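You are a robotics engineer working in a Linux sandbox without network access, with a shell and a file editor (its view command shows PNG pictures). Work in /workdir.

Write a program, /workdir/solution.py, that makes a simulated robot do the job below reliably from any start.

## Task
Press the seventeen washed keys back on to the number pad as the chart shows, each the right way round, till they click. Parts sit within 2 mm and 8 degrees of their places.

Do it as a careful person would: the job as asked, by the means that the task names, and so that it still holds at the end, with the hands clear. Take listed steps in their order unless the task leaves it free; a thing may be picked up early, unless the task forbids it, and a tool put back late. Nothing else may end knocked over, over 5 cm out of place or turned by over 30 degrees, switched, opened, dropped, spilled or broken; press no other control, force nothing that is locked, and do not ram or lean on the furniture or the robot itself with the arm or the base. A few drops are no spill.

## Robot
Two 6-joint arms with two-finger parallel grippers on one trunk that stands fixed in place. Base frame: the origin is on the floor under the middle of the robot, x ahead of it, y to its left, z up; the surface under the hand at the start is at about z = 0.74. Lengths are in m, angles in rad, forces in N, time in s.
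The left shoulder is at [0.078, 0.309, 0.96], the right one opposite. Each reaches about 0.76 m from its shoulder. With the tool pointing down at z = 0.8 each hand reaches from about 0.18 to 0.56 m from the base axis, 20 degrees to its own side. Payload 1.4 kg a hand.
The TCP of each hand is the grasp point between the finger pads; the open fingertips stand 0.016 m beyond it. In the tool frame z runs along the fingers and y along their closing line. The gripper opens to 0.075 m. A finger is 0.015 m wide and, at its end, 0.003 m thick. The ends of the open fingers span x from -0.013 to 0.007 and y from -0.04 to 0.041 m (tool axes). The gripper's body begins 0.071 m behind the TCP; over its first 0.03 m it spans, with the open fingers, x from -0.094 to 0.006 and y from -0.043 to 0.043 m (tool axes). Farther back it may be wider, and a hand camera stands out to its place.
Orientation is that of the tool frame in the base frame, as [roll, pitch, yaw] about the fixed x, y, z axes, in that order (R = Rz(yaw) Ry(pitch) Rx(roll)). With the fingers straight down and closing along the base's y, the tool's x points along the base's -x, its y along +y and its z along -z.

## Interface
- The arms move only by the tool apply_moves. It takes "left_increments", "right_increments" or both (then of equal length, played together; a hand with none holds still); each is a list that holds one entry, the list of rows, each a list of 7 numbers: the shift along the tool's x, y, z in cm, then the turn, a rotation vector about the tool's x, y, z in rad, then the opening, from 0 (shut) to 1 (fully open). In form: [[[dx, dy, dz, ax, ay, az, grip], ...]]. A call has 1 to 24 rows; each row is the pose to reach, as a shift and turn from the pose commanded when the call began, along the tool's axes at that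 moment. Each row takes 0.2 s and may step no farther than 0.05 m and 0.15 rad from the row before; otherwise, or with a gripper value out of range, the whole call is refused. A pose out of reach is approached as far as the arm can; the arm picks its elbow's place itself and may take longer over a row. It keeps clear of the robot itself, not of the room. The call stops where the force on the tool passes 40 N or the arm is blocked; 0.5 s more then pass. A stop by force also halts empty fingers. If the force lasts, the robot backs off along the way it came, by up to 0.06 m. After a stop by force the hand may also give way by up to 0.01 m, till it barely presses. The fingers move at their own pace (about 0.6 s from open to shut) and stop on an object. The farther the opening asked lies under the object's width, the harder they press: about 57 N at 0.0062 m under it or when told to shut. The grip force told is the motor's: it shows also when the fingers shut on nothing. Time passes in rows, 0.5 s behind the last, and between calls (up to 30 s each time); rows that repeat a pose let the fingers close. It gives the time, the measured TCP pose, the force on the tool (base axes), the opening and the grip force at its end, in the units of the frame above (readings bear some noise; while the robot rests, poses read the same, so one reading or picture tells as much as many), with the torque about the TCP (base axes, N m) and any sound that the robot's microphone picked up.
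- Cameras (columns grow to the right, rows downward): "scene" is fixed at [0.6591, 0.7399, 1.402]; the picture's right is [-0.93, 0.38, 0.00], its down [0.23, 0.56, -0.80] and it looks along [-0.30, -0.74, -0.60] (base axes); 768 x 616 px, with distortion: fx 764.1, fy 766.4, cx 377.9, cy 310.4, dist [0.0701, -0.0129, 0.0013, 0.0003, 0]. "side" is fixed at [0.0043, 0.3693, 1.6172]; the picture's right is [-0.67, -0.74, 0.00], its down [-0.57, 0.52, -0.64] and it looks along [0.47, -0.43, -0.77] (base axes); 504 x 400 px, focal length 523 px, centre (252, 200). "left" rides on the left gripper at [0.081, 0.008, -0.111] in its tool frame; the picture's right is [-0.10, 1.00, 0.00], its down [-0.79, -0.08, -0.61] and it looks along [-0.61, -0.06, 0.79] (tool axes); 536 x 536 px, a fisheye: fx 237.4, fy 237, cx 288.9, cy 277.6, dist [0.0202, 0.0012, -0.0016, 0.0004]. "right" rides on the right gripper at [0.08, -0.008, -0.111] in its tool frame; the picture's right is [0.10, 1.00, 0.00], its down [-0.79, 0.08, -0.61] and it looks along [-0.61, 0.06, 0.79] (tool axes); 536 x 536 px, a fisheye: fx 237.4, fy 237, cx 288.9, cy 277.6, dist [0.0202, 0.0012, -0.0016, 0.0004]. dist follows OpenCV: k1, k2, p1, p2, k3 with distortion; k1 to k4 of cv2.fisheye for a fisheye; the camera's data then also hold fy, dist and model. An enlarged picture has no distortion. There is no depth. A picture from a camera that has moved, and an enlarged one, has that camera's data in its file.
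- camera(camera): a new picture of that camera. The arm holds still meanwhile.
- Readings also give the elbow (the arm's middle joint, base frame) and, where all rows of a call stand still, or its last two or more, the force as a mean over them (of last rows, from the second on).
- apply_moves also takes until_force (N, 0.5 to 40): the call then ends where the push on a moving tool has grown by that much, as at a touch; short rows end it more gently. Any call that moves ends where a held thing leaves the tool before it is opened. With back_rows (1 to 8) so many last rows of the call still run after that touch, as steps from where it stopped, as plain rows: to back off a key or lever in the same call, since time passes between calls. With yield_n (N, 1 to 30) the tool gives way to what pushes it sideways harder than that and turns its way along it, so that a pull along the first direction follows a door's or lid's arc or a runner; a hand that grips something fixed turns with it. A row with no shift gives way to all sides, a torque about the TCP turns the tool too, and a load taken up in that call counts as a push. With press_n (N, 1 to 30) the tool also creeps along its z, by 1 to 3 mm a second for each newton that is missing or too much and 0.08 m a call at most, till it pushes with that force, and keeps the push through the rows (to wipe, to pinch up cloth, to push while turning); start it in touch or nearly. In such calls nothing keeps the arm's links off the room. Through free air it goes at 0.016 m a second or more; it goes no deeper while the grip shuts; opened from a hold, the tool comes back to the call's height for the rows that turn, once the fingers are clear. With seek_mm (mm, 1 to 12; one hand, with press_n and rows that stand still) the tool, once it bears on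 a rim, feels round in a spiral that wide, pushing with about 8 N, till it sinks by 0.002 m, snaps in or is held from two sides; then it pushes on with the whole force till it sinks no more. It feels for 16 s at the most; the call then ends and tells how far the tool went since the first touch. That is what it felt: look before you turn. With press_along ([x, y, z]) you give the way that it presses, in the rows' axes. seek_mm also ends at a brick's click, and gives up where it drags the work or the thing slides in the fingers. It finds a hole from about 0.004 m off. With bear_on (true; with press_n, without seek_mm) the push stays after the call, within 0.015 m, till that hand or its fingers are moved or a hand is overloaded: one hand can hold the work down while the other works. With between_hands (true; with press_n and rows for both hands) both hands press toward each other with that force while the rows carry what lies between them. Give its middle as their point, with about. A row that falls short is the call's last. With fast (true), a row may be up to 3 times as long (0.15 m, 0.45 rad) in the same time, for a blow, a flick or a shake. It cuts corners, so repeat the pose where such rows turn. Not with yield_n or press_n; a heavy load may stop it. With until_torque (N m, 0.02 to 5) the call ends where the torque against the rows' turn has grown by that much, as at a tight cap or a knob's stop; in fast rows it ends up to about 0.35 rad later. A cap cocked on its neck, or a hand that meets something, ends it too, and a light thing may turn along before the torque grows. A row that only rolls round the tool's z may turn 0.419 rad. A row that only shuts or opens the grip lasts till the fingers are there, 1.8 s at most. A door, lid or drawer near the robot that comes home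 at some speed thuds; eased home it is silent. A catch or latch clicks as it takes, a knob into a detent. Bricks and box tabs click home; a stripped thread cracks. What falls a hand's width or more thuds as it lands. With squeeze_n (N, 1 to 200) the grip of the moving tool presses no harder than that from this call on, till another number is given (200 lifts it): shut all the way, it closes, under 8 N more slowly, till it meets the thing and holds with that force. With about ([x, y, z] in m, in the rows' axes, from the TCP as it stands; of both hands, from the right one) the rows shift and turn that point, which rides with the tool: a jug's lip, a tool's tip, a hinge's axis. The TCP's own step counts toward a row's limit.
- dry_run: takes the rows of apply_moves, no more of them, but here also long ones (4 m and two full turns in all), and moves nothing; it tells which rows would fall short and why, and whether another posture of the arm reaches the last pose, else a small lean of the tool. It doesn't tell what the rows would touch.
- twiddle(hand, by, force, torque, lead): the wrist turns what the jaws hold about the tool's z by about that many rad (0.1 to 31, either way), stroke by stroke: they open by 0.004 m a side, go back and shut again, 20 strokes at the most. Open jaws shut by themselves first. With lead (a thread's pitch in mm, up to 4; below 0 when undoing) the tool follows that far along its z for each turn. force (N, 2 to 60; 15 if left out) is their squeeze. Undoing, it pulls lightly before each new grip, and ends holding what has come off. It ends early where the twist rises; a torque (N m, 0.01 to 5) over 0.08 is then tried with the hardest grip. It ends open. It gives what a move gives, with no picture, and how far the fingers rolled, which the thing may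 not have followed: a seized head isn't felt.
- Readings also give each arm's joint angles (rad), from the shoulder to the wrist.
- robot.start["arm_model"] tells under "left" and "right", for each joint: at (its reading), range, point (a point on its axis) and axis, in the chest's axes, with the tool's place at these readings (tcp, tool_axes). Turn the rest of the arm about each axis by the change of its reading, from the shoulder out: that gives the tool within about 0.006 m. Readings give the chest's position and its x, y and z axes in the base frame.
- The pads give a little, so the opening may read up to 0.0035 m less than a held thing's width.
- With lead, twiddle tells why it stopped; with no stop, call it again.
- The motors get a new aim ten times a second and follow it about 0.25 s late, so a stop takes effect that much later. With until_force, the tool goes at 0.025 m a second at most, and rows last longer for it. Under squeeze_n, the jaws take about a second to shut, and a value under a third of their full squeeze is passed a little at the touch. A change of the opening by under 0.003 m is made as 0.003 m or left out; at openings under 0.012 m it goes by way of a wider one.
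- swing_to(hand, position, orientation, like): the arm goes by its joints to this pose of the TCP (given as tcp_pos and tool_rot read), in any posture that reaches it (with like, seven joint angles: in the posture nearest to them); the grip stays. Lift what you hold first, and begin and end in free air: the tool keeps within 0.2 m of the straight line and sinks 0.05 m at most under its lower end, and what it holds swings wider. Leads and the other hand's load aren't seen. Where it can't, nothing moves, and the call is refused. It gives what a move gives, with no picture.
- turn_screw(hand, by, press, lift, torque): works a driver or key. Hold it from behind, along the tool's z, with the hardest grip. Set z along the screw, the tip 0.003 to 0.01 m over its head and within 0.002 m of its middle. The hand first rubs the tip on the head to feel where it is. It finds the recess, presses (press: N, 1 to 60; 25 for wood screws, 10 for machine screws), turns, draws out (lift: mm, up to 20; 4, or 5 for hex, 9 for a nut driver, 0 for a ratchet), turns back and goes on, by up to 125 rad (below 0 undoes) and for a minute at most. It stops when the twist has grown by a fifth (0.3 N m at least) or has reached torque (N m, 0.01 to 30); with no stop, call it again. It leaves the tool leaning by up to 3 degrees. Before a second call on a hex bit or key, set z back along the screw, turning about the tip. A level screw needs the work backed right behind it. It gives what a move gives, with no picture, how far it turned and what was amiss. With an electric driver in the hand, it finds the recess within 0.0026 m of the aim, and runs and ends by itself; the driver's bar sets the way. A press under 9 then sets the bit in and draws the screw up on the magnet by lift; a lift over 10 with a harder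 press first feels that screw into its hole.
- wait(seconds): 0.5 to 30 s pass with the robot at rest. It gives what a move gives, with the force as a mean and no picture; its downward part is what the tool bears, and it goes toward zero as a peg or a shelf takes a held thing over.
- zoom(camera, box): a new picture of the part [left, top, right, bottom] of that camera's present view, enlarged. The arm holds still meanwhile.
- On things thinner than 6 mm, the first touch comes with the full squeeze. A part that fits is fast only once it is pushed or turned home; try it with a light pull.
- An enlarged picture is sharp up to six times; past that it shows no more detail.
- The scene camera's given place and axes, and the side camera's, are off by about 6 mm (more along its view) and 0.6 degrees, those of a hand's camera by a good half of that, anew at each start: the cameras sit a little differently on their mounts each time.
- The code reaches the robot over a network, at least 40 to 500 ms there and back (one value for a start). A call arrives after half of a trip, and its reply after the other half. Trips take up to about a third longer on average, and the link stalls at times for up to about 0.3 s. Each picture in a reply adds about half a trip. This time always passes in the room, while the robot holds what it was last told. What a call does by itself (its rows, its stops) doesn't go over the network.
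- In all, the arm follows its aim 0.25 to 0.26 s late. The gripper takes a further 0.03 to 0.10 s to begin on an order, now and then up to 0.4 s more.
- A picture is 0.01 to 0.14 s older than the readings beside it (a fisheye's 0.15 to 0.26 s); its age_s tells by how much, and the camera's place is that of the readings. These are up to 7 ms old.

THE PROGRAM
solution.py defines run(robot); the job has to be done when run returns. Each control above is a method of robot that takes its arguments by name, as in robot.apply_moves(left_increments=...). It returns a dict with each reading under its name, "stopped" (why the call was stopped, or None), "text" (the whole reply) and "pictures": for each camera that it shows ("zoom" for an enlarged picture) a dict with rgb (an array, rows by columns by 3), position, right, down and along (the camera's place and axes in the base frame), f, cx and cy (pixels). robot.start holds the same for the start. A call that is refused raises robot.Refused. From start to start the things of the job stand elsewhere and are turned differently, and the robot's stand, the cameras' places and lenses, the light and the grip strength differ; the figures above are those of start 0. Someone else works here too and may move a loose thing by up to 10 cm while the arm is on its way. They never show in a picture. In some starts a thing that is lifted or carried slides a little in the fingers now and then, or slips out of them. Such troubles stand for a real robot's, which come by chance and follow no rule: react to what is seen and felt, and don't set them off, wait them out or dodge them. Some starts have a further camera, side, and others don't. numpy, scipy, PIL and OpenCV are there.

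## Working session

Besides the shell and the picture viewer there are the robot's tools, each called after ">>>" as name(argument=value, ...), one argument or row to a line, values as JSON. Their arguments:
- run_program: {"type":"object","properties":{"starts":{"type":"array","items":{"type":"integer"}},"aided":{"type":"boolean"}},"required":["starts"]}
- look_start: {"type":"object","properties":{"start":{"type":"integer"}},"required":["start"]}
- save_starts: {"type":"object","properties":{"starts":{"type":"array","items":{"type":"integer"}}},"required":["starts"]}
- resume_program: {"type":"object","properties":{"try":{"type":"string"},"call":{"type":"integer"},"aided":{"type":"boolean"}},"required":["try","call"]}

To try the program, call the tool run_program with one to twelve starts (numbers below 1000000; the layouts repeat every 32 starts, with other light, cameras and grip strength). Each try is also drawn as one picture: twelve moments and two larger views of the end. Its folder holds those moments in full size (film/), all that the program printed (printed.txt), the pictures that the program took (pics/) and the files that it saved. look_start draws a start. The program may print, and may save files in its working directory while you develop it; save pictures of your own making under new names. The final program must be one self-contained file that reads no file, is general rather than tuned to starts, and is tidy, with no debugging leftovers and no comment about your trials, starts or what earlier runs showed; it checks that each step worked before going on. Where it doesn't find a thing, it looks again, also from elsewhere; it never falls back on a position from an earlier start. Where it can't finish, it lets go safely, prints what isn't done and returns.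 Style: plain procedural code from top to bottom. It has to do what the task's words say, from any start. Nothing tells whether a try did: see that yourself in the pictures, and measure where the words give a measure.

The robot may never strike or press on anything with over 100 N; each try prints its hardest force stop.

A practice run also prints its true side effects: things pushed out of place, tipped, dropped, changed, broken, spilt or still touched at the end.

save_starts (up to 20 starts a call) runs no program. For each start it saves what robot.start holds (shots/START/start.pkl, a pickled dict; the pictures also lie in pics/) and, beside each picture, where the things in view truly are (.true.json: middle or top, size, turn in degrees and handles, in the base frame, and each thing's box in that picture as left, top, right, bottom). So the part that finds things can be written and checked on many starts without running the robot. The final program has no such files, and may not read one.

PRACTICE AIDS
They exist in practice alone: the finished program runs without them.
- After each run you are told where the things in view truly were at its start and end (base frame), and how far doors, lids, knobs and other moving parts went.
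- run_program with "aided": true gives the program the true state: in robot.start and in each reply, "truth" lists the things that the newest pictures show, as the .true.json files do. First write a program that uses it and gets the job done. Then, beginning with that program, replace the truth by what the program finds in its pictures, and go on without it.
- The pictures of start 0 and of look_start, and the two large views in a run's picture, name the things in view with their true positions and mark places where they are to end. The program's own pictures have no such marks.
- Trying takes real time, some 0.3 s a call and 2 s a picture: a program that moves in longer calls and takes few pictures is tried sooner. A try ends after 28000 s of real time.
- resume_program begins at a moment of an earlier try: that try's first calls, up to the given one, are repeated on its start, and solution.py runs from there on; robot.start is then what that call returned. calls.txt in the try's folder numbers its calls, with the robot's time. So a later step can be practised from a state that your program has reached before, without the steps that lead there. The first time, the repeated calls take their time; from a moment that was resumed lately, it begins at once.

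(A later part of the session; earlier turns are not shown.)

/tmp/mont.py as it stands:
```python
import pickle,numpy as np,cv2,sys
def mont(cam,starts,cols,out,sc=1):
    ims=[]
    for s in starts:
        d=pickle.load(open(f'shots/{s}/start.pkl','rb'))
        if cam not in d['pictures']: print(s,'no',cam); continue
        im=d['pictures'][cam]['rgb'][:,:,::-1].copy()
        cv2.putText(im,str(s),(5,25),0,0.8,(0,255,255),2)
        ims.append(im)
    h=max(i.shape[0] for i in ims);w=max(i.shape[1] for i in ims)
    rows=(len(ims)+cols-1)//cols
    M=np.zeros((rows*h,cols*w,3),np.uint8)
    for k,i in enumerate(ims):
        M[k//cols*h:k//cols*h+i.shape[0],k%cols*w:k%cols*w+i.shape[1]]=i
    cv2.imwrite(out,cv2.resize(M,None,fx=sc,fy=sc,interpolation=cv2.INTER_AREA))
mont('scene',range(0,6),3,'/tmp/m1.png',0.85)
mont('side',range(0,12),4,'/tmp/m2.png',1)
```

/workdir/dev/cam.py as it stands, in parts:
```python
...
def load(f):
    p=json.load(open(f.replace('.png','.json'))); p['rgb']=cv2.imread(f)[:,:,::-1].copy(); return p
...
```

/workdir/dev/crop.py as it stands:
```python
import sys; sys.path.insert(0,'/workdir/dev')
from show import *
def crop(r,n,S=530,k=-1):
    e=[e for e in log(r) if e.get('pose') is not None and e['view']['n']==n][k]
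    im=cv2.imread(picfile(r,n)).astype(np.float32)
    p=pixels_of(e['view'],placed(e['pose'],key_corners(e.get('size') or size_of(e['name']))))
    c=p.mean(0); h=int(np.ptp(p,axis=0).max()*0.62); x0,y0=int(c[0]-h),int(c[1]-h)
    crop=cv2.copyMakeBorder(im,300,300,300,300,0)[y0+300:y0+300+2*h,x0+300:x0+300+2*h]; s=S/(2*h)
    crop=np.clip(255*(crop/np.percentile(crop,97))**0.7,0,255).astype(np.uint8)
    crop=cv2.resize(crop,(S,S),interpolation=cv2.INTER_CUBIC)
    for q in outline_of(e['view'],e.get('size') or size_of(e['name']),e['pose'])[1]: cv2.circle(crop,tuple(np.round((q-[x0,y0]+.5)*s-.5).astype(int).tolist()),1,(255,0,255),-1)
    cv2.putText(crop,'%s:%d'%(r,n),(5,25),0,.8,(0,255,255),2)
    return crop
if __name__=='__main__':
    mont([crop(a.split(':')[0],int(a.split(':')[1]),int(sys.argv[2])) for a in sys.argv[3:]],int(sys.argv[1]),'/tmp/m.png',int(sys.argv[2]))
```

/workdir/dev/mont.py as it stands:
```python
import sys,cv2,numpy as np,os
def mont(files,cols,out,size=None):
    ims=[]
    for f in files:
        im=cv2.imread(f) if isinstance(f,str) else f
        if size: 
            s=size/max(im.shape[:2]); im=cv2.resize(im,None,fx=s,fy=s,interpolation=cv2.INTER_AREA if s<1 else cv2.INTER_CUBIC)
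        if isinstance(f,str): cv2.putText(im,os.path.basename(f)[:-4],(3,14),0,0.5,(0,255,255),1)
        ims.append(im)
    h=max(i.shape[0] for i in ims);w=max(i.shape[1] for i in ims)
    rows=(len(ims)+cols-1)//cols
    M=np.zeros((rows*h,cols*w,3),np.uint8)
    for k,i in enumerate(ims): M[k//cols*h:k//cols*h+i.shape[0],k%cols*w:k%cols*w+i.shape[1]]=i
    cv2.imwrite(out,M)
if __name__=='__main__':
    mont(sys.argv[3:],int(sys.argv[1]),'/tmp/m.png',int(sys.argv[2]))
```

```bash
cd /workdir && grep -n -B14 "SET ASIDE" runs/022_start11/dbg.txt | cut -c1-170 | head -150
```

```text
30-  read 40 Num 0.93 0.95 [ 489.2 -293.1  737.6] -68
31-  read 41 Enter 0.90 1.00 [ 572.7 -300.2  738.6] -98
32-  read 45 + 0.97 0.64 [571.4 268.3 742.8] -57
33-  read 48 5 0.99 0.79 [334.9 269.3 742.4] -76
34-KEY Num cost 0.8 ('right', 35) t 145.9 call 83 [ 489.2 -293.1  744.7] -68 0
35-   see Num 49 [0.96, 0.81] [-2.3  1.9  2.7  0.1 -0.1 -0.1]
36-   see Num 50 [0.94, 0.9] [ 1.6  0.1 -1.   0.1 -0.6 -0.2]
37-     trim 11 3.14 -> 0.64
38-   see Num 51 [0.93, 0.94] [-0.5  0.7  0.   0.3 -0.4  0.2]
39-     trim 8 1.08 -> 0.46
40-   held 52 [0.87, 0.98] [-0.2 -0.2  0.3 -0.4  0.   0.1] 0.0157 [ 0.2 -1.1  8.6]
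41-   (wide)
42-   held 53 [0.71, 1.0] [-0.  -0.  -3.  -2.1  0.  -0.4] 0.0143 [ 0.3 -1.5 11.5]
43-   over 53 9 [-1.4 -0.3 19.1 -2.1  0.2 -0.3]
44:  SET ASIDE Num 0.0143
--
253-     press 14 [2.15, -1.73, 10.15] snap 0.015
254-   open 0.0178 0.1
255-   seated 146 [0.92, 0.78] [-0.1 -0.6  0.5  0.6  0.2  0.1]
256-KEY 6 cost 1.3 ('right', 30) t 943.2 call 592 [481.8  78.  751.3] -60 0
257-   see 6 147 [0.93, 0.77] [ 3.8  5.5 -5.2 -0.2 -0.1 -1.3]
258-   see 6 148 [0.95, 0.8] [-0.7 -1.1  2.   0.2  0.4  0.8]
259-     trim 11 4.79 -> 0.61
260-   see 6 149 [0.9, 0.92] [-0.4 -0.2  0.4  0.6 -0.5 -0.1]
261-     trim 11 1.03 -> 1.25
262-   held 150 [0.96, 0.79] [-0.3  0.8 -0.1 -0.4 -0.2  0.6] 0.0157 [ 0.2 -2.8  7.7]
263-   held 151 [0.95, 0.76] [-0.  -0.2 -0.1 -0.1  0.1 -0.1] 0.0157 [ 0.2 -2.6  7.9]
264-   over 151 12 [ 2.2  2.1 23.6 -0.1  0.1 -0.2]
265-   held 152 [0.88, 0.64] [ 0.  -0.1  0.3  1.2 -0.3  0.2] 0.0157 [ 0.2 -2.3  7.6]
266-   over 152 11 [-0.4  0.9  8.5  1.6  0.   0.1]
267:  SET ASIDE 6 0.0157
--
317-   seated 174 [0.99, 0.98] [ 0.  -0.9  0.8 -0.3 -0.1 -0. ]
318-KEY 1 cost 0.1 ('right', 25) t 1194.2 call 745 [ 367.5 -240.9  747.8] -73 0
319-   see 1 175 [0.94, 0.52] [ 2.2  1.  -1.4 -0.4 -1.  -0.7]
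320-   see 1 176 [0.91, 0.87] [-2.2 -0.2  0.8  0.  -0.8  0.7]
321-     trim 11 1.63 -> 2.63
322-   see 1 177 [0.91, 0.94] [ 0.1 -0.1  0.1  0.3 -0.9 -0.1]
323-     trim 0 0.28 -> 0.28
324-   held 178 [0.9, 0.77] [-0.3  0.4 -0.4 -1.6 -0.3 -0.3] 0.015 [ 0.3 -1.8  9.1]
325-   (wide)
326-   held 179 [0.92, 0.72] [ 0.  -1.1 -0.7 -0.2  0.5  0.2] 0.0147 [ 0.1 -0.7  9.8]
327-   over 179 13 [-0.4  1.8 23.7  0.2  0.7  0.2]
328-   (wide)
329-   held 180 [0.93, 0.51] [ 0.4  2.2 -0.2 11.1 -1.7 -3. ] 0.0147 [ 0.1 -0.9 10.3]
330-   over 180 11 [-0.8  3.1 12.6 11.3 -1.3 -3.1]
331:  SET ASIDE 1 0.0147
--
395-   over 211 10 [-0.8  1.4  8.7  0.4  0.1  0.3]
396-     trim 1 0.64 -> 0.13
397-   held 212 [0.94, 0.76] [-0.  -0.1  0.2  0.5 -0.1  0. ] 0.015 [ 0.2 -1.3  8.9]
398-   over 212 9 [ 0.2 -0.8  1.5  0.2 -0.4  0.4]
399-     press 14 [2.76, 1.71, 11.52] snap 0.015
400-   open 0.0182 0.1
401-   seated 213 [0.91, 0.88] [-0.  -0.8  0.7  0.5  0.4 -0. ]
402-KEY 3 cost 0.0 ('right', 20) t 1460.1 call 908 [ 483.3 -183.7  749.3] -80 0
403-   see 3 214 [0.92, 0.77] [ 3.6  3.1 -3.1 -0.2 -1.5 -0.5]
404-   see 3 215 [0.96, 0.48] [ 0.7  0.4 -0.4 -1.  -0.4 -0.4]
405-     trim 6 1.88 -> 0.37
406-   see 3 216 [0.96, 0.47] [ 0.6  0.  -0.3 -0.6 -0.4 -0.2]
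407-     trim 0 0.35 -> 0.35
408-   held 217 [0.94, 0.99] [-0.2 -2.3  1.9  0.7 -0.1  1. ] 0.0161 [0.3 1.1 7.1]
409:  SET ASIDE 3 0.0161
410-   held 218 [0.94, 0.98] [-0.  -0.   0.  -0.2  0.1  0. ] 0.0161 [0.3 1.1 7.1]
411-  relay cost 0.0
412-KEY 3 cost 0.0 ('right', 20) t 1495.3 call 929 [357.7  -0.8 747.8] -90 0
413-   see 3 219 [0.91, 0.72] [ 1.8  0.2 -0.2 -0.3 -1.5 -0.3]
414-   see 3 220 [0.92, 0.96] [-1.1 -0.4  1.4  0.4 -0.3  0.2]
415-     trim 9 2.91 -> 0.18
416-   see 3 221 [0.95, 0.52] [ 2.4  0.5 -2.  -0.5 -0.3 -1.2]
417-     trim 5 3.18 -> 0.47
418-   see 3 222 [0.93, 0.92] [-2.8  0.3  2.3  0.2 -0.2  1.4]
419-     trim 8 3.46 -> 0.33
420-   see 3 223 [0.95, 0.6] [ 2.5 -0.  -1.9 -0.4 -0.1 -1.4]
421-     trim 1 3.28 -> 0.21
422-   held 224 [0.93, 0.96] [-0.1 -2.3  1.7  0.4 -0.1  1.3] 0.0164 [0.1 1.3 7.1]
423:  SET ASIDE 3 0.0164
424-   held 225 [0.93, 0.96] [-0.1  0.  -0.  -0.1  0.4  0.3] 0.0164 [0.1 1.3 7.1]
425-  relay cost 0.0
426-KEY 3 cost 0.0 ('right', 20) t 1548.1 call 969 [357.5  -0.7 747.7] -90 0
427-   see 3 226 [0.92, 0.72] [ 2.  -0.3  0.2 -0.3 -1.5 -0.7]
428-   see 3 227 [0.96, 0.57] [ 0.4  0.5 -0.6 -0.5 -0.2 -0.8]
429-     trim 3 2.13 -> 0.49
430-   see 3 228 [0.96, 0.51] [ 0.5 -0.6 -0.2 -0.7 -0.2 -0.1]
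431-     trim 11 1.15 -> 0.15
432-   held 229 [0.94, 0.96] [-0.1 -3.   2.1  0.7  0.5  3.1] 0.0164 [0.1 2.1 6.8]
433:  SET ASIDE 3 0.0164
434-   held 230 [0.93, 0.99] [-0.  -0.1  0.  -0.2  0.  -0. ] 0.0164 [0.1 2.1 6.8]
435-  relay cost 0.0
436-KEY 3 cost 0.0 ('right', 20) t 1588.6 call 998 [358.   -1.2 747.9] -90 0
437-   see 3 231 [0.91, 0.78] [ 1.   0.7 -0.1 -0.2 -1.5 -0.4]
438-   see 3 232 [0.96, 0.56] [ 1.2  0.1 -1.  -0.5 -0.1 -1.1]
439-     trim 4 2.62 -> 0.46
440-   see 3 233 [0.95, 0.52] [-0.3  0.2  0.6 -0.5 -0.1  0.1]
441-     trim 8 1.00 -> 0.41
442-   held 234 [0.93, 0.95] [-0.2 -1.7  1.5  0.4  0.   1.3] 0.0164 [0.2 0.6 7.2]
443:  SET ASIDE 3 0.0164
444-   held 235 [0.93, 0.97] [-0.  -0.1  0.1 -0.   0.   0.1] 0.0164 [0.2 0.7 7.1]
445-  relay cost 0.0
446-KEY 3 cost 0.0 ('right', 20) t 1626.2 call 1025 [358.1  -0.5 748. ] -90 0
447-   see 3 236 [0.91, 0.69] [ 2.3 -0.6  0.1 -0.4 -1.5 -0.3]
448-   see 3 237 [0.93, 0.92] [-2.   0.6  0.7  0.5 -0.3  0.4]
449-     trim 2 3.43 -> 0.36
450-   see 3 238 [0.95, 0.53] [ 2.9 -0.1 -1.8 -0.6 -0.3 -1.5]
451-     trim 6 3.45 -> 0.45
452-   see 3 239 [0.95, 0.58] [-0.1 -0.5  0.3 -0.5 -0.2 -0.1]
453-     trim 3 0.66 -> 0.46
454-   held 240 [0.93, 0.87] [-0.2 -2.9  1.7  0.4 -0.3  1.3] 0.0161 [0.2 1.8 7.5]
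455:  SET ASIDE 3 0.0161
456-   held 241 [0.96, 0.81] [-0.  -0.2  0.2 -0.3  0.1  0. ] 0.0161 [0.3 2.  7.3]
457-  relay cost 0.0
458-KEY 3 cost 0.0 ('right', 20) t 1663.4 call 1052 [358.8  -1.3 748. ] -90 0
459-   see 3 242 [0.92, 0.77] [ 2.  -0.3 -0.3 -0.4 -1.5 -0.4]
460-   see 3 243 [0.95, 0.56] [ 0.9  0.3 -0.5 -0.5 -0.1 -1.1]
461-     trim 4 1.90 -> 0.47
462-   see 3 244 [0.96, 0.48] [ 0.7  0.1 -0.2 -0.6 -0.3  0. ]
463-     trim 1 0.89 -> 0.38
464-   held 245 [0.93, 0.95] [-0.2 -2.7  2.   0.5  0.1  1.5] 0.0164 [0.2 1.5 7.1]
465:  SET ASIDE 3 0.0164
466-   held 246 [0.94, 0.98] [-0.  -0.1  0.  -0.2  0.   0. ] 0.0164 [0.2 1.5 7. ]
467-  relay cost 0.0
468-KEY 3 cost 0.0 ('right', 20) t 1691.6 call 1072 [358.5  -1.6 747.9] -91 0
469-   see 3 247 [0.92, 0.72] [ 1.8  0.2 -0.  -0.3 -1.5 -0.4]
470-   see 3 248 [0.93, 0.91] [-0.9 -0.4  1.1  0.5 -0.2  0.2]
471-     trim 11 2.24 -> 0.55
472-   see 3 249 [0.96, 0.54] [ 1.7  0.8 -2.  -0.5 -0.1 -1.1]
473-     trim 9 2.78 -> 0.45
474-   see 3 250 [0.96, 0.52] [ 0.3 -0.4  0.2 -0.6 -0.2 -0.3]
475-     trim 1 0.98 -> 0.41
476-   held 251 [0.93, 0.92] [-0.2 -2.   1.7  0.4 -0.1  1.5] 0.0161 [0.2 1.4 7.5]
477:  SET ASIDE 3 0.0161
478-   held 252 [0.95, 0.93] [-0.1 -0.3  0.2 -0.2  0.5  0.4] 0.0161 [0.2 1.6 7.3]
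479-  relay cost 0.0
480-KEY 3 cost 0.0 ('right', 20) t 1743.7 call 1110 [358.8  -1.1 748.2] -90 0
481-   see 3 253 [0.92, 0.74] [ 1.4  0.6 -0.5 -0.3 -1.4 -0.5]
482-   see 3 254 [0.96, 0.57] [ 1.3 -0.5 -0.6 -0.6 -0.1 -1. ]
483-     trim 6 2.00 -> 0.34
484-   see 3 255 [0.96, 0.6] [-0.  -0.   0.3 -0.4 -0.1  0. ]
485-     trim 2 0.55 -> 0.33
486-   held 256 [0.93, 0.95] [-0.2 -2.   1.3  0.3  0.4  1.2] 0.0161 [0.2 1.2 7.4]
487:  SET ASIDE 3 0.0161
--
507-   over 265 10 [ 0.3 -0.7  1.6  0.8 -0.6 -0.3]
508-     press 14 [0.06, -0.41, 10.54]  0.0339
509-     press 18 [-0.77, -0.75, 14.15] snap 0.0339
510-   open 0.0371 0.0
511-   seated 266 [0.94, 0.97] [ 0.  -0.5  0.6  1.   0.2 -0.1]
512-KEY Del cost 0.0 ('right', 20) t 1833.5 call 1166 [328.  100.  749.6] -58 0
513-   see Del 267 [0.9, 0.77] [-1.9  2.9 -1.5  0.3 -1.8 -0.2]
514-   see Del 268 [0.96, 0.44] [-0.6 -0.4  0.3 -0.2 -0.6 -0.5]
```

```bash
cd /workdir && python dev/crop.py 3 500 22.11:220 22.11:221 22.11:222 22.11:228 22.11:229 22.11:268
```

```text
(no output)
```

View /tmp/m.png

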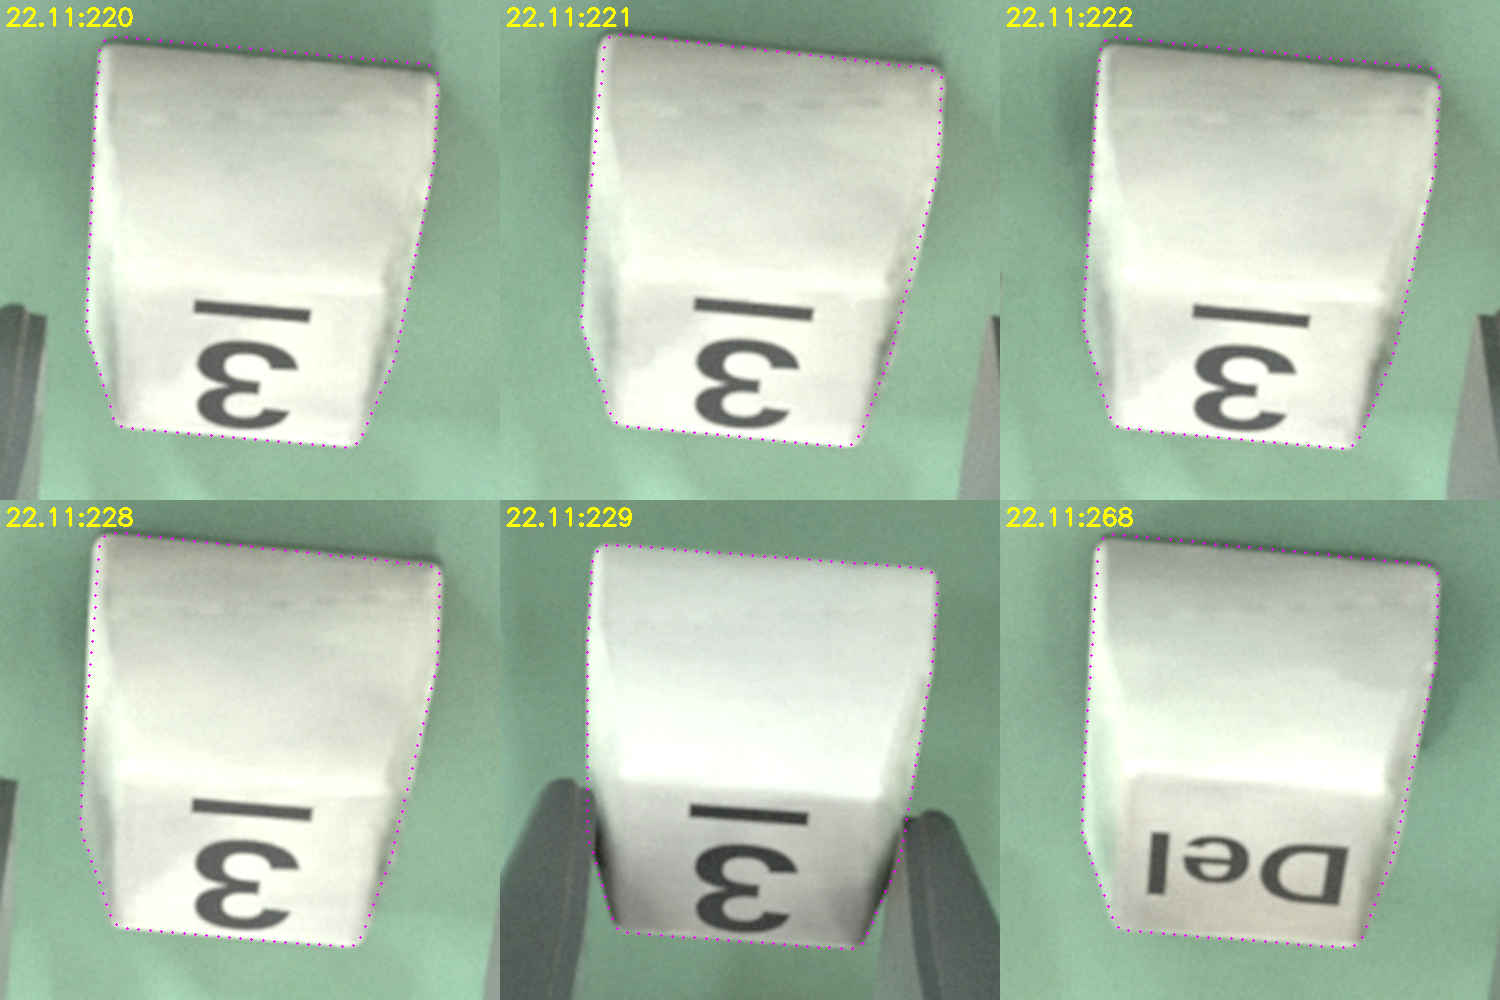

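```bash
cd /workdir && for s in 6 8 9 10 13 14 15 16; do echo "== $s"; grep -B2 "SET ASIDE" runs/022_start$s/dbg.txt | grep -v '^--' | cut -c1-120 | paste - - - | sed 's/  */ /g' | awk 'NR<=9'; done
```

```text
== 6
 trim 5 0.52 -> 0.48	 held 96 [0.91, 0.94] [ 0.1 -0.5 1.1 -0.3 0.2 -0.7] 0.016 [-0.2 -0.8 7.7]	 SET ASIDE 8 0.016
 held 110 [0.93, 0.82] [ 0.1 0.8 0.4 13.5 -0.3 -0.5] 0.0155 [-0. 0.8 8.5]	 over 110 12 [-1.8 3.6 12.5 15.1 0.3 -0.3]	 SET ASIDE 9 0.0155
== 8
 trim 6 1.13 -> 0.46	 held 73 [0.75, 0.97] [-0.1 1.5 0.9 0.3 0.1 -0.6] 0.0162 [ 0.1 -0.5 7.7]	 SET ASIDE x 0.0162
 trim 11 1.29 -> 3.16	 held 194 [0.89, 0.89] [ 0.1 1.1 0.1 1.3 -0.2 -0.3] 0.0164 [ 0. -2.2 7.2]	 SET ASIDE 6 0.0164
 held 226 [0.93, 0.98] [ 0.1 1.7 0.1 13.9 -0.5 -0.5] 0.0155 [ 0. -0.3 8.8]	 over 226 10 [-2.5 4. 12.2 16. -0.1 -0.1]	 SET ASIDE 1 0.0155
 trim 1 0.59 -> 0.47	 held 252 [0.94, 0.96] [-0. -2.2 2.2 0.4 -1.5 0. ] 0.0168 [0.2 1. 6.5]	 SET ASIDE 3 0.0168
== 9
 held 57 [0.96, 0.71] [-0.1 -2. -1.2 0.5 1.1 0.3] 0.0143 [-0. 1.5 10.1]	 over 57 11 [-0.6 -0.2 23.1 0.9 1.1 0.4]	 SET ASIDE / 0.0143
 held 166 [0.95, 0.93] [ 0.1 1. 0.4 10. 0.1 -0.5] 0.0156 [ 0.1 -1.7 9. ]	 over 166 11 [-0.8 4.3 12.9 11.1 0.8 -0.5]	 SET ASIDE 7 0.0156
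 held 173 [0.94, 0.87] [ 0.3 0.2 -2.7 -0.3 -1.5 0.2] 0.0146 [ 0.3 -0.5 11.5]	 over 173 12 [ 7.8 4.5 21.9 0. -1.7 -0.3]	 SET ASIDE 8 0.0146
 trim 3 0.80 -> 0.45	 held 194 [0.94, 1.0] [-0. -1.3 1.1 1. 0.2 0.9] 0.0164 [0.1 0.2 7.6]	 SET ASIDE 9 0.0164
 trim 4 0.70 -> 0.26	 held 230 [0.94, 0.99] [-0. -1.5 1.7 1.1 -0.1 1.1] 0.0166 [0.1 0.5 7.1]	 SET ASIDE 6 0.0166
 trim 8 0.88 -> 0.35	 held 257 [0.94, 0.98] [ 0.1 -2.9 1.9 0.4 -0.9 -0.5] 0.0169 [0.1 2.2 7. ]	 SET ASIDE 1 0.0169
== 10
 trim 1 0.59 -> 0.35	 held 72 [0.93, 1.0] [-0.2 -2.7 2.3 0.3 -0.8 0.5] 0.0171 [0.3 1.7 6.5]	 SET ASIDE 7 0.0171
 trim 4 0.53 -> 0.35	 held 98 [0.94, 0.99] [-0.5 -3.7 2.3 0.2 -0. -4.1] 0.0168 [0.4 2.7 6.7]	 SET ASIDE 9 0.0168
 held 118 [0.95, 0.65] [ 0.1 0.1 -0.1 -0. -0. 0.1] 0.0145 [ 0.1 0.5 11.1]	 over 118 12 [-0.8 0.2 22.4 0. 0.1 0.2]	 SET ASIDE 4 0.0145
 trim 7 1.03 -> 0.37	 held 195 [0.95, 0.97] [-0.2 -1.2 1.3 0.5 0.9 1.9] 0.0357 [0.1 0.1 7.5]	 SET ASIDE 0 0.0357
 held 220 [0.91, 0.89] [ 0. 1.7 0.3 15.9 0.6 0.1] 0.0154 [ 0.1 -0.3 9.1]	 over 220 4 [ 2.4 -1.1 14.9 15.4 0.3 -0. ]	 SET ASIDE Enter 0.0154
 held 226 [0.9, 0.9] [-0. 2.1 -0.2 14.6 0.2 0. ] 0.0154 [ 0.1 -0.6 9.9]	 over 226 4 [ 1.9 0.7 14.2 14.3 -0.1 -0.1]	 SET ASIDE Enter 0.0154
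 held 232 [0.95, 0.86] [ 0. 1.6 -0.1 12.3 -0.3 0. ] 0.0154 [ 0.2 -0.7 9.3]	 over 232 4 [ 1.5 0.9 15.1 12.1 -0.5 -0.2]	 SET ASIDE Enter 0.0154
 held 238 [0.91, 0.9] [ 0. 2. -0.3 13.8 0.3 0.1] 0.0154 [ 0.1 -0.3 9.9]	 over 238 4 [ 2.2 0.4 14.2 13.4 -0.1 0.1]	 SET ASIDE Enter 0.0154
 held 245 [0.9, 0.89] [-0. 2.1 -0.4 15.2 0.2 0.1] 0.0157 [0.1 0.1 9.6]	 over 245 4 [ 1.9 1. 14. 14.7 -0. -0.1]	 SET ASIDE Enter 0.0157
== 13
 held 97 [0.79, 0.89] [-0. 0. -0. -0.3 -0. -0.1] 0.015 [ 0.2 -0.7 10. ]	 over 97 1 [-0.3 -0.3 8.7 -0.3 0.1 -0. ]	 SET ASIDE - 0.015
 held 104 [0.79, 0.89] [ 0.1 0. -0.1 -0. -0.1 0.1] 0.0155 [ 0.2 -1.2 8.9]	 over 104 1 [ 1. 0.4 7.9 0.1 -0.2 0.2]	 SET ASIDE - 0.0155
 held 111 [0.85, 0.76] [ 0. 0. -0. 0.2 0.1 0.1] 0.0155 [ 0.2 -1.1 9.2]	 over 111 1 [0.8 0.1 9.4 0. 0.1 0.1]	 SET ASIDE - 0.0155
 held 120 [0.9, 0.7] [ 0.1 -0.1 -0.3 1. 0.2 0.3] 0.0157 [ 0.1 -0.6 8.9]	 over 120 0 [ 0.4 -0.5 2.6 0.6 -0.1 0.6]	 SET ASIDE - 0.0157
 held 136 [0.76, 0.76] [-0. -0. -0.2 -0.7 -0.1 -0.1] 0.0154 [ 0.2 -0.6 9.6]	 over 136 1 [-0.9 -1.3 6.7 -0.9 -0.1 0.1]	 SET ASIDE - 0.0154
 held 151 [0.9, 0.88] [ 0. -0.1 -0.2 -0. 0. 0.1] 0.0153 [-0.2 -1. 9.3]	 over 151 1 [-1.1 -2.9 17.7 -0.7 0.2 0.3]	 SET ASIDE 7 0.0153
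 held 157 [0.84, 0.99] [ 0. 0.1 -0.1 -0.3 0. 0.1] 0.0153 [-0.3 -1.6 9.2]	 over 157 1 [ 1.2 0.5 21.8 -0.3 -0.4 0.7]	 SET ASIDE 7 0.0153
 held 163 [0.85, 0.93] [ 0. 0.1 -0.1 -0.4 -0. -0. ] 0.0154 [-0.3 -0.4 8.8]	 over 163 1 [ 0.8 1.8 23.3 -0.3 -0.7 0.6]	 SET ASIDE 7 0.0154
 held 168 [0.83, 0.97] [-0. 0. 0. -0.2 0.1 0.1] 0.0151 [-0.2 -0.1 9.2]	 over 168 1 [-0.6 0.5 22.4 -0.3 -0.4 0.7]	 SET ASIDE 7 0.0151
== 14
 trim 11 1.04 -> 2.01	 held 208 [0.93, 0.85] [-0. -0.2 -1.1 1.2 -0.4 -0.2] 0.0172 [ 0.1 -3.2 5.8]	 SET ASIDE Del 0.0172
 trim 1 1.46 -> 0.47	 held 212 [0.93, 0.91] [-0.1 -1.6 1.8 1. -0.1 1.2] 0.0168 [0.1 0.8 6.9]	 SET ASIDE Del 0.0168
 trim 0 0.41 -> 0.41	 held 217 [0.93, 0.85] [-0. -1.9 1.7 0.9 -0.2 1.2] 0.0162 [0.1 1.1 7.7]	 SET ASIDE Del 0.0162
 trim 2 0.79 -> 0.31	 held 224 [0.94, 0.87] [-0. -2. 1.7 1.2 -0.1 1.4] 0.0168 [0.1 1.3 7. ]	 SET ASIDE Del 0.0168
 trim 1 0.56 -> 0.22	 held 231 [0.93, 0.79] [-0.2 -2.9 2.4 1. 1.1 0.8] 0.0168 [0.1 2.1 6.7]	 SET ASIDE Del 0.0168
 trim 5 0.94 -> 0.44	 held 236 [0.93, 0.85] [-0.1 -2.2 1.5 1.1 0.1 1.1] 0.0168 [0.1 1.1 7.3]	 SET ASIDE Del 0.0168
 trim 4 0.62 -> 0.43	 held 241 [0.92, 0.86] [ 0.1 -2.6 2.3 1. -1. -0.1] 0.0168 [0.1 2.1 6.6]	 SET ASIDE Del 0.0168
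 trim 9 0.84 -> 0.22	 held 246 [0.93, 0.87] [ 0. -2.2 1.7 1.1 -0.1 1.5] 0.0165 [0. 1.2 7.4]	 SET ASIDE Del 0.0165
== 15
 trim 11 0.75 -> 1.75	 held 132 [0.96, 0.9] [-0.1 -1.1 1. -0.4 1.2 -1. ] 0.0141 [-0.2 3. 12.2]	 SET ASIDE 5 0.0141
 trim 1 1.27 -> 0.34	 held 146 [0.95, 0.95] [ 0. -3.8 2.8 0.3 1.3 3.3] 0.0167 [0. 2.9 5.9]	 SET ASIDE 6 0.0167
 trim 2 1.31 -> 0.48	 held 188 [0.94, 0.95] [-0.2 -2.1 2.4 0.7 -0.7 -1.9] 0.0171 [0.1 1.4 6.8]	 SET ASIDE 3 0.0171
== 16
 held 187 [0.96, 0.56] [ 0.1 1.6 -1.1 -3.2 0.4 0.2] 0.0146 [-0.2 -2.2 11.1]	 over 187 7 [8.5 2. 2.8 1.7 1.8 0.2]	 SET ASIDE + 0.0146
 held 211 [0.98, 0.86] [ 0.2 -0.9 -0.2 -4.2 -1.2 0.4] 0.0147 [-0. -0.9 9.9]	 over 211 9 [-0.1 -0.5 2.6 -3.1 -1.1 0.9]	 SET ASIDE + 0.0147
 trim 0 0.33 -> 0.33	 held 230 [0.95, 0.97] [ 0. -1.5 1.2 0.8 0. -0.5] 0.016 [0. 0.7 7.5]	 SET ASIDE 1 0.016
 trim 5 0.60 -> 0.31	 held 249 [0.94, 0.96] [ 0. -1.7 1.6 0.5 -0.1 -0.5] 0.0161 [0. 0.7 7.2]	 SET ASIDE 2 0.0161
```

```bash
cd /workdir && echo 8; grep -A12 "^KEY 7" runs/022_start8/dbg.txt | cut -c1-150 | head -24; grep -B8 -A6 STOP runs/022_start8/dbg.txt | cut -c1-250; echo 9;  grep -A6 "^KEY -" runs/022_start9/dbg.txt | cut -c1-150 | head -30; grep -B8 -A3 STOP runs/022_start9/dbg.txt | cut -c1-250
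```

```text
8
KEY 7 cost 0.3 ('left', 30) t 600.6 call 367 [309.4 -60.5 746.5] -105 0
   >> left hand out of reach, approached as far as the arm can row 24 (row 24: the arm would meet the robot's body; short by 0.005 m and 0.0 rad)
   >> left hand out of reach, approached as far as the arm can row 1 (row 1: the arm would meet the robot's body; short by 0.012 m and 0.0 rad)
   see 7 99 [0.94, 0.95] [-3.8 -0.3  2.4 -0.  -0.3 -0.1]
   >> left hand out of reach, approached as far as the arm can row 3 (row 3: the arm would meet the robot's body; short by 0.006 m and 0.0 rad)
   see 7 100 [0.94, 0.95] [ 0.4  0.2  0.   0.2 -0.3 -0. ]
   >> left hand out of reach, approached as far as the arm can row 1 (row 1: joint 4 at its end (1 is at the shoulder); short by 0.014 m and 0.035 rad
     trim 11 43.08 -> 197.79
   see 7 101 [0.99, 0.86] [-1.3  3.4  2.7  1.   1.2 -0. ]
   >> left hand out of reach, approached as far as the arm can row 1 (row 1: joint 4 at its end (1 is at the shoulder); short by 0.021 m and 0.07 rad)
     trim 11 213.36 -> 165.01
   see 7 102 [-0.03, 0.09] True
  read 104 7 0.99 0.83 [308.5 -61.2 740.6] -105
--
KEY 7 cost 0.3 ('left', 30) t 658.4 call 406 [308.5 -61.2 747.6] -105 0
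   >> left hand out of reach, approached as far as the arm can row 2 (row 2: the arm would meet the robot's body; short by 0.006 m and 0.0 rad)
   see 7 106 [0.95, 0.93] [-2.6 -1.8 -0.6 -0.5 -0.7 -0.2]
   >> left hand out of reach, approached as far as the arm can row 7 (row 7: the arm would meet the robot's body; short by 0.004 m and 0.0 rad)
   see 7 107 [0.94, 0.93] [ 0.3  3.   1.5 -0.1 -0.6  0.1]
   >> left hand out of reach, approached as far as the arm can row 1 (row 1: joint 4 at its end (1 is at the shoulder); short by 0.007 m and 0.0 rad)
     trim 11 48.41 -> 301.79
   see 7 108 [0.98, 0.88] [ 2.1  4.5  3.2  0.2 -0.9  0. ]
   >> left hand out of reach, approached as far as the arm can row 1 (row 1: joint 4 at its end (1 is at the shoulder); short by 0.019 m and 0.017 rad
   >> left hand out of reach, approached as far as the arm can row 1 (row 1: joint 4 at its end (1 is at the shoulder); short by 0.008 m and 0.017 rad
  read 143 - 0.49 0.23 [489.6 -87.3 735.9] -3
KEY 7 cost 0.3 ('left', 30) t 958.4 call 581 [305.5 -71.8 748.3] -116 0
   see 7 144 [0.93, 0.87] [-2.7 -0.3  0.1  0.1 -0.4 -0.3]
   see 7 145 [0.89, 0.89] [-0.2 -0.5 -0.7 -0.2 -0.2  0. ]
     trim 11 23.44 -> 171.21
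   see 7 146 [0.0, 0.0] True
KEY 8 cost 0.8 ('left', 30) t 992.4 call 600 [510.6 178.1 747.6] -87 0
   see 8 147 [0.91, 0.98] [ 0.9 -2.8 -2.9  0.8 -0.2 -1.6]
   >> STOP stopped in row 13 (left hand): the force on the tool passed its limit at 40 N (the readings are from after the stop); the commanded pose is now the measured one
KEY 8 cost 0.8 ('left', 30) t 1001.9 call 604 [511.5 175.3 744.7] -88 0
   see 8 148 [0.92, 0.9] [ 0.6 16.8  2.1  0.7 -0.2  5.5]
   see 8 149 [0.93, 0.88] [ 0.5 -0.1 -1.   0.8 -0.2  0.1]
     trim 11 11.86 -> 5.80
   see 8 150 [0.92, 0.87] [ 3.5 -1.4 -0.1  0.6 -0.3 -1.2]
     trim 11 4.66 -> 3.37
9
KEY - cost inf ('right', 20) t 365.6 call 218 [524.5 157.4 747.1] 145 0
  relay cost 3.0
  relay left 5 [300.  60. 740.] -89 0
   see - 76 [0.99, 0.77] [-3.1  1.1 -1.4  0.3 -0.1 -0.4]
   see - 77 [0.97, 0.75] [ 0.  -1.1 -0.2 -0.2 -0.4 -0.1]
     trim 3 3.19 -> 1.14
   held 78 [0.94, 0.99] [ 0.1 -0.7  0.5  0.1  0.7  0. ] 0.0177 [-0.1 -5.   2.4]
KEY - cost 0.1 ('right', 25) t 414.2 call 237 [297.7  63.6 744.5] -89 0
   >> right hand out of reach, approached as far as the arm can row 24 (row 24: the arm would meet the robot's body; short by 0.006 m and 0.0 rad)
   >> right hand out of reach, approached as far as the arm can row 1 (row 1: the arm would meet the robot's body; short by 0.013 m and 0.0 rad)
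   see - 79 [0.97, 0.73] [-1.8 -5.7  5.8  0.2 -0.8  0.6]
   >> right hand out of reach, approached as far as the arm can row 4 (row 4: the arm would meet the robot's body; short by 0.007 m and 0.017 rad)
   see - 80 [0.96, 0.8] [-0.3 -0.1  0.6 -0.  -0.9  0.1]
   >> right hand out of reach, approached as far as the arm can row 1 (row 1: joint 4 at its end (1 is at the shoulder); short by 0.017 m and 0.017 ra
--
KEY - cost 0.1 ('right', 25) t 512.2 call 302 [298.5  62.1 746.9] -88 0
   >> right hand out of reach, approached as far as the arm can row 1 (row 1: the arm would meet the robot's body; short by 0.004 m and 0.0 rad)
   see - 86 [0.97, 0.78] [-3.3 -4.8  1.4 -0.1 -0.7  0. ]
   >> right hand out of reach, approached as far as the arm can row 3 (row 3: the arm would meet the robot's body; short by 0.005 m and 0.017 rad)
   see - 87 [0.98, 0.88] [ 0.9  0.5  1.9 -0.1 -0.8  0.2]
     trim 11 48.35 -> 210.72
   see - 88 [0.98, 0.51] [ 1.7 -1.   2.5  2.3 -0.4  3. ]
--
KEY - cost 0.1 ('right', 25) t 609.8 call 365 [298.5  61.9 746.9] -88 0
   >> right hand out of reach, approached as far as the arm can row 24 (row 24: the arm would meet the robot's body; short by 0.004 m and 0.0 rad)
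   >> right hand out of reach, approached as far as the arm can row 1 (row 1: the arm would meet the robot's body; short by 0.026 m and 0.017 rad)
   see - 93 [0.97, 0.77] [-2.5 -4.7  3.1  0.8 -1.3  0.5]
   >> right hand out of reach, approached as far as the arm can row 4 (row 4: the arm would meet the robot's body; short by 0.003 m and 0.017 rad)
   see - 94 [0.96, 0.63] [ 0.1  0.5  0.6  1.1 -1.  -0.1]
   >> right hand out of reach, approached as far as the arm can row 2 (row 2: joint 4 at its end (1 is at the shoulder); short by 0.013 m and 0.035 ra
  read 149 / 0.55 0.09 [ 492.8 -139.1  743.1] -157
  read 150 - 0.54 0.20 [485.7 -21.6 748.5] 93
KEY 7 cost 0.1 ('right', 25) t 1089.3 call 681 [ 396.3 -154.4  744.7] -51 0
   see 7 151 [0.0, 0.06] True
  read 153 7 0.99 1.00 [ 396.4 -154.3  737.4] -51
  read 154 - 0.56 0.12 [ 497.4 -138.4  737.8] -88
  read 155 / 0.59 0.05 [477.5  -5.1 738.3] -62
KEY 7 cost 0.1 ('right', 25) t 1099.0 call 688 [ 396.4 -154.3  744.4] -51 0
   >> STOP stopped in row 11 (right hand): the force on the tool passed its limit at 40 N (the readings are from after the stop); the commanded pose is now the measured one
KEY 7 cost 0.1 ('right', 25) t 1104.4 call 689 [ 396.4 -154.3  744.4] -51 0
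   see 7 156 [0.93, 0.8] [-1.1  2.5  1.   0.6 -1.2 -0.6]
   see 7 157 [0.95, 0.38] [ 0.9  0.1 -0.7 -0.5 -0.6 -0.9]
```

```bash
cd /workdir && ls shots/0 shots/0/pics; python - <<'E'
import json,glob,numpy as np
names="Num / x - 7 8 9 + 4 5 6 1 2 3 Ent 0".split()
f=sorted(glob.glob('shots/0/pics/*.true.json'))
print(open(f[0]).read()[:600])
print('   ',' '.join('%5s'%n for n in names))
for s in range(32):
    best=[]
    for f in glob.glob('shots/%d/pics/*.true.json'%s):
        d=json.load(open(f)); d=d if isinstance(d,list) else d.get('things',d)
        if len(d)>len(best): best=d
    ks=[t for t in best if 'key' in t['name']]
    print('%2d '%s,' '.join('%5d'%(((t['turn'] if not isinstance(t.get('turn'),list) and 'turn' in t else t.get('turn_deg',t.get('yaw')))+90+180)%360-180) for t in ks),len(ks))
E
```

```text
shots/0:
pics
start.pkl

shots/0/pics:
000_left.json
000_left.png
000_left.true.json
000_right.json
000_right.png
000_right.true.json
000_scene.json
000_scene.png
000_scene.true.json
000_side.json
000_side.png
000_side.true.json
{"time_s": 0.0, "things": [{"name": "blue key", "centre": [0.481, -0.258, 0.747], "size": [0.018, 0.018, 0.014], "yaw": -112.0, "tilt": 0, "foot_top_z": [0.74, 0.754], "box": [51, 271, 58, 278]}, {"name": "grey key", "centre": [0.385, 0.198, 0.747], "size": [0.018, 0.018, 0.014], "yaw": -81.0, "tilt": 0, "foot_top_z": [0.74, 0.754], "box": [160, 230, 173, 243]}, {"name": "grey key", "centre": [0.489, 0.206, 0.747], "size": [0.018, 0.018, 0.014], "yaw": -91.0, "tilt": 0, "foot_top_z": [0.74, 0.754], "box": [179, 276, 189, 287]}, {"name": "grey key", "centre": [0.545, 0.21, 0.747], "size": [0.01
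      Num     /     x     -     7     8     9     +     4     5     6     1     2     3   Ent     0
 0    -22     9    -1    28   -17   -38   -14    -4   -60    25    16     8    -8    52    -5    76 16
 1     17     6    12    40    13   -49    -7    26   -29   -32    14    30    28    36   -18    83 16
 2    -23     4   -15    12    35     9    48    11   -33   -37    36    -5   -14    58     1   115 16
 3     15    37     0    36    10   -37    24    -8   -50    -7    37     1    -9    35     1   108 16
 4     12    41    12    61   -28    -4    -8   -18   109    -9    56    17    11    23   -23    83 16
 5    -39    26    44     8     8     9    -4   -14   -48   -12    20     9    49    57    41   100 16
 6    -43    14    40    60     5   -12    11   -35  -102    -5    58     2    38    26    -7    76 16
 7    -27    48    30    37     2   -11    31    28     2     2    -3    26   111    39     2    58 16
 8    -24   -13   -14    -7   -15     3   -14     1   -36     0    25    41    96   -10     4    99 16
 9     24    50    37    54    38     6    51     9   -21   -15    60    15    53    52    37   111 16
10    -25    -2     1    54     4   -37   -13    23   148   -22    46    26    -3    32    27    59 16
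11     22    60    42    -7     6    10    14    34    42    14    30    17    22    10    -8   122 16
12     16    57     6    -3    20     8     5    38     4   -37    33    -7    59    19     7    86 16
13     18    15    -1     9    29   -26    47   -24    -5   -45    36    35    23    -2    -1    62 16
14    -31     6    -4    34     5    -4    33   -30   -54   -25     1     5    49    43    28    69 16
15    -32    12   -13    39    36   -48    -5    40   -56     7    12   -15    19    35    12    82 16
16    -22    24    16    46    29    -9    34    39   -47    16    33    24    45    23   -18    96 16
17      2    -6    49    57    15     7     6   -25     1    12    16   -23    20    10   -25   118 16
18    -41     6    32    11     7   -50   -14    42    -6     4    39    32    25    38     2    89 16
19    -39    33    42   -12    44    13    -7    10   -46   -36   -12    45    98    52   -90    79 16
20     27     3    12     5    32   -55    40   -25    -6    -4    42    -2    27     1     0    61 16
21    -17    42    -9    42     9    -8    43   -10   -32   -11    40    -8    -6    39   -26    67 16
22      1    11   -11     0     5   -45   -15    43   -35    17    43    10    24    41     8    44 16
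23    -20    40   -23    -1    30   -16     0    22   -46   -46    25   -13    17    35    11    98 16
24    -12    -4     8    47   -80   -16    -5    84   -58    -4    -6     6    32    54   -10    94 16
25    -39    24   -21    20     4   -11   -21   -22  -172   -32    43    19   178    23   -31   110 16
26      8    26    -4    43     3    -2    18   -20   -10   -43    22     6   -92   -11     2    91 16
27     17     2    20    23    -7     9     6     6   -24   -25   -11   -11    92    10    28   -30 16
28    -35    51   -27    37    18   -13    45   -21    -6   -46    46   -12   138    35    60    86 16
29     20     6    22    22    34    12    -9     9   162     0    48     8    42    34   -23   164 16
30     -9    29    36    46    26   -24    16   -13    -2   -49    15    42   -93    40    29   113 16
31      9    -3    23    -7     5    -6    -7   -31   -29   -24    12    33    11    28    34   113 16
```

```bash
cd /workdir && echo 12; grep -A7 "^KEY 4" runs/022_start12/dbg.txt | cut -c1-150 | head -16; grep -A3 "^KEY 3" runs/022_start12/dbg.txt | cut -c1-150 | head; grep -B6 -A3 STOP runs/022_start12/dbg.txt | cut -c1-200; echo 6;  grep -A9 "^KEY 0" runs/022_start6/dbg.txt | cut -c1-150 | head -40; grep -B6 -A5 STOP runs/022_start6/dbg.txt | cut -c1-200; echo 10; grep -A6 "^KEY -" runs/022_start10/dbg.txt | cut -c1-150 | head -12
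```

```text
12
KEY 4 cost inf ('left', 25) t 790.1 call 423 [690.4 -75.6 748.7] -86 0
  relay cost 11.3
  relay right 44 [360.   0. 740.] -90 0
KEY 4 cost inf ('left', 25) t 798.4 call 425 [690.4 -75.6 748.7] -86 0
  relay cost 11.3
  relay right 44 [360.   0. 740.] -90 0
KEY 4 cost inf ('left', 25) t 798.4 call 425 [690.4 -75.6 748.7] -86 0
  relay cost 11.3
  relay right 44 [360.   0. 740.] -90 0
KEY 4 cost inf ('left', 25) t 798.4 call 425 [690.4 -75.6 748.7] -86 0
  relay cost 11.3
  relay right 44 [360.   0. 740.] -90 0
KEY 4 cost inf ('left', 25) t 798.4 call 425 [690.4 -75.6 748.7] -86 0
  relay cost 11.3
  relay right 44 [360.   0. 740.] -90 0
KEY 4 cost inf ('left', 25) t 798.4 call 425 [690.4 -75.6 748.7] -86 0
KEY 3 cost inf ('left', 25) t 1248.9 call 669 [676.7  42.1 748.5] -71 0
  relay cost inf
KEY 0 cost inf ('left', 20) t 1248.9 call 669 [494.  -39.5 748.4] -5 0
  relay cost 0.5
     trim 4 3.62 -> 0.44
   held 75 [0.48, 0.73] [ 0.   0.   0.1  0.9  0.1 -0. ] 0.0155 [-0.2 -0.5  8.3]
   over 75 10 [ 1.3  2.1 10.2  0.7 -0.2  0. ]
     trim 0 0.17 -> 0.17
   held 76 [0.93, 0.66] [ 0.  -0.1 -0.3 -0.3 -0.   0.1] 0.0155 [-0.3 -0.5  8.6]
   over 76 8 [ 0.1 -0.3  1.1 -0.3  0.2  0.2]
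   >> STOP stopped in row 9 (left hand): the arm was blocked (hand on something outside); the commanded pose is now the measured one
     press 14 [-0.79, 0.85, 12.14] snap 0.0155
   open 0.0184 0.5
   seated 77 [0.92, 0.94] [ 0.  -0.1  0.1  0.1  0.1  0.1]
6
KEY 0 cost inf ('right', 15) t 1482.2 call 812 [ 620.  -159.8  748. ] -14 0
  relay cost 8.0
  relay right 44 [360.   0. 740.] -91 0
   see 0 190 [0.97, 0.9] [-0.9  1.8 -1.4  0.   0.4 -0.2]
   see 0 191 [0.91, 0.65] [-0.9  0.6  0.3  0.   0.7  0.1]
   >> right hand out of reach, approached as far as the arm can row 2 (row 2: the arm can't take that pose from this posture; short by 0.01 m and 0.03
     trim 10 2.88 -> 1.13
   (wide)
   held 192 [0.87, 0.55] [ 0.7  5.1  2.2  1.3  0.5 -4.5] 0.0367 [ 0.3 -8.8  2.4]
KEY 0 cost 8.2 ('right', 35) t 1516.5 call 830 [ 619.8 -152.5  748.4] -19 0
  relay cost 6.0
  relay right 44 [360.   0. 740.] -91 0
   see 0 193 [0.03, 0.0] True
  read 195 0 0.98 1.00 [ 601.7 -125.9  739.2] 36
KEY 0 cost inf ('right', 15) t 1525.9 call 835 [ 601.7 -125.9  746.2] 36 0
  relay cost 7.8
  relay right 20 [ 360. -220.  740.] -91 0
KEY 0 cost inf ('right', 15) t 1525.9 call 835 [ 601.7 -125.9  746.2] 36 0
  relay cost 7.8
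  relay right 20 [ 360. -220.  740.] -91 0
KEY 0 cost inf ('right', 15) t 1525.9 call 835 [ 601.7 -125.9  746.2] 36 0
  relay cost 7.8
  relay right 20 [ 360. -220.  740.] -91 0
KEY 0 cost inf ('right', 15) t 1525.9 call 835 [ 601.7 -125.9  746.2] 36 0
  relay cost 7.8
  relay right 20 [ 360. -220.  740.] -91 0
KEY 0 cost inf ('right', 15) t 1525.9 call 835 [ 601.7 -125.9  746.2] 36 0
  relay cost 7.8
  relay right 20 [ 360. -220.  740.] -91 0
KEY 0 cost inf ('right', 15) t 1525.9 call 835 [ 601.7 -125.9  746.2] 36 0
  relay cost 7.8
  relay right 20 [ 360. -220.  740.] -91 0
KEY Del cost 1.3 ('left', 30) t 1525.9 call 835 [479.4 118.5 749. ] -83 0
   see Del 196 [0.91, 0.97] [ 2.   1.5 -0.9  0.3 -0.4 -0.9]
   see Del 197 [0.9, 0.76] [ 0.4  0.9 -1.3  0.7  1.5  0.2]
     trim 4 3.90 -> 0.42
   see Del 198 [0.88, 0.8] [ 0.4  0.6 -0.1  0.5  1.   0.1]
     trim 2 0.55 -> 0.40
   held 199 [0.89, 0.79] [ 0.1 -0.6  0.3 -0.7  0.1 -0.1] 0.0155 [-0.1 -0.2  9. ]
     trim 2 3.10 -> 0.29
   held 59 [0.9, 0.88] [ 0.  -0.1  0.2  0.6  0.3 -0.3] 0.0155 [-0.1 -1.2  8.7]
   over 59 12 [ 1.3  2.2 11.8  0.9  0.1  0.2]
     trim 1 0.50 -> 0.45
   held 60 [0.94, 0.59] [-0.   0.  -0.1 -0.4 -0.   0.2] 0.0155 [-0.1 -1.3  8.8]
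   over 60 11 [-0.1  0.1  1.  -0.2  0.5  0.3]
   >> STOP stopped in row 9 (left hand): the arm was blocked (hand on something outside); the commanded pose is now the measured one
     press 14 [1.49, -0.57, 10.94] snap 0.0155
   open 0.0187 0.3
   seated 61 [0.92, 0.94] [-0.  -0.1  0.1 -0.1  0.1 -0.1]
KEY x cost 0.5 ('right', 30) t 332.1 call 180 [328.6 181.4 746.8] -50 0
   see x 62 [0.97, 0.71] [-4.9  1.   3.4  0.9 -0.5 -0.3]
--
   see 8 95 [0.91, 0.6] [0.5 0.3 0.3 1.4 1.  0.2]
     trim 5 0.52 -> 0.48
   held 96 [0.91, 0.94] [ 0.1 -0.5  1.1 -0.3  0.2 -0.7] 0.016 [-0.2 -0.8  7.7]
  SET ASIDE 8 0.016
   held 97 [0.92, 0.92] [-0.  -0.2  0.1 -0.1 -0.  -0.1] 0.016 [-0.2 -0.5  7.6]
  relay cost 1.4
   >> STOP stopped in row 9 (left hand): the held thing left the tool; the commanded pose is now the measured one
  read 101 - 0.59 0.15 [380.5 135.6 739.8] 163
  fallen 101 (1, 1) 0.91 [372.4 130.2 750.3] 104
  read 102 / 0.52 0.09 [500.6  29.8 738.2] 23
KEY 8 cost inf None t 668.9 call 364 [379.  128.2 748.6] 73 104
KEY 9 cost 0.3 ('right', 30) t 668.9 call 364 [ 523.1 -232.8  748.4] -79 0
10
KEY - cost 7.1 ('right', 35) t 266.4 call 165 [600.9 -14.  746.3] 145 0
  relay cost 9.2
  relay left 32 [380.  40. 740.] -120 0
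KEY - cost 7.1 ('right', 35) t 276.7 call 166 [600.9 -14.  746.3] 145 0
  relay cost 9.2
  relay left 32 [380.  40. 740.] -120 0
KEY - cost 7.1 ('right', 35) t 276.7 call 166 [600.9 -14.  746.3] 145 0
  relay cost 9.2
  relay left 32 [380.  40. 740.] -120 0
KEY - cost 7.1 ('right', 35) t 276.7 call 166 [600.9 -14.  746.3] 145 0
  relay cost 9.2
  relay left 32 [380.  40. 740.] -120 0
```

```bash
cd /workdir && python dev/show.py 22.13 3 520 97 120 151 157 163 90
```

```text
(no output)
```

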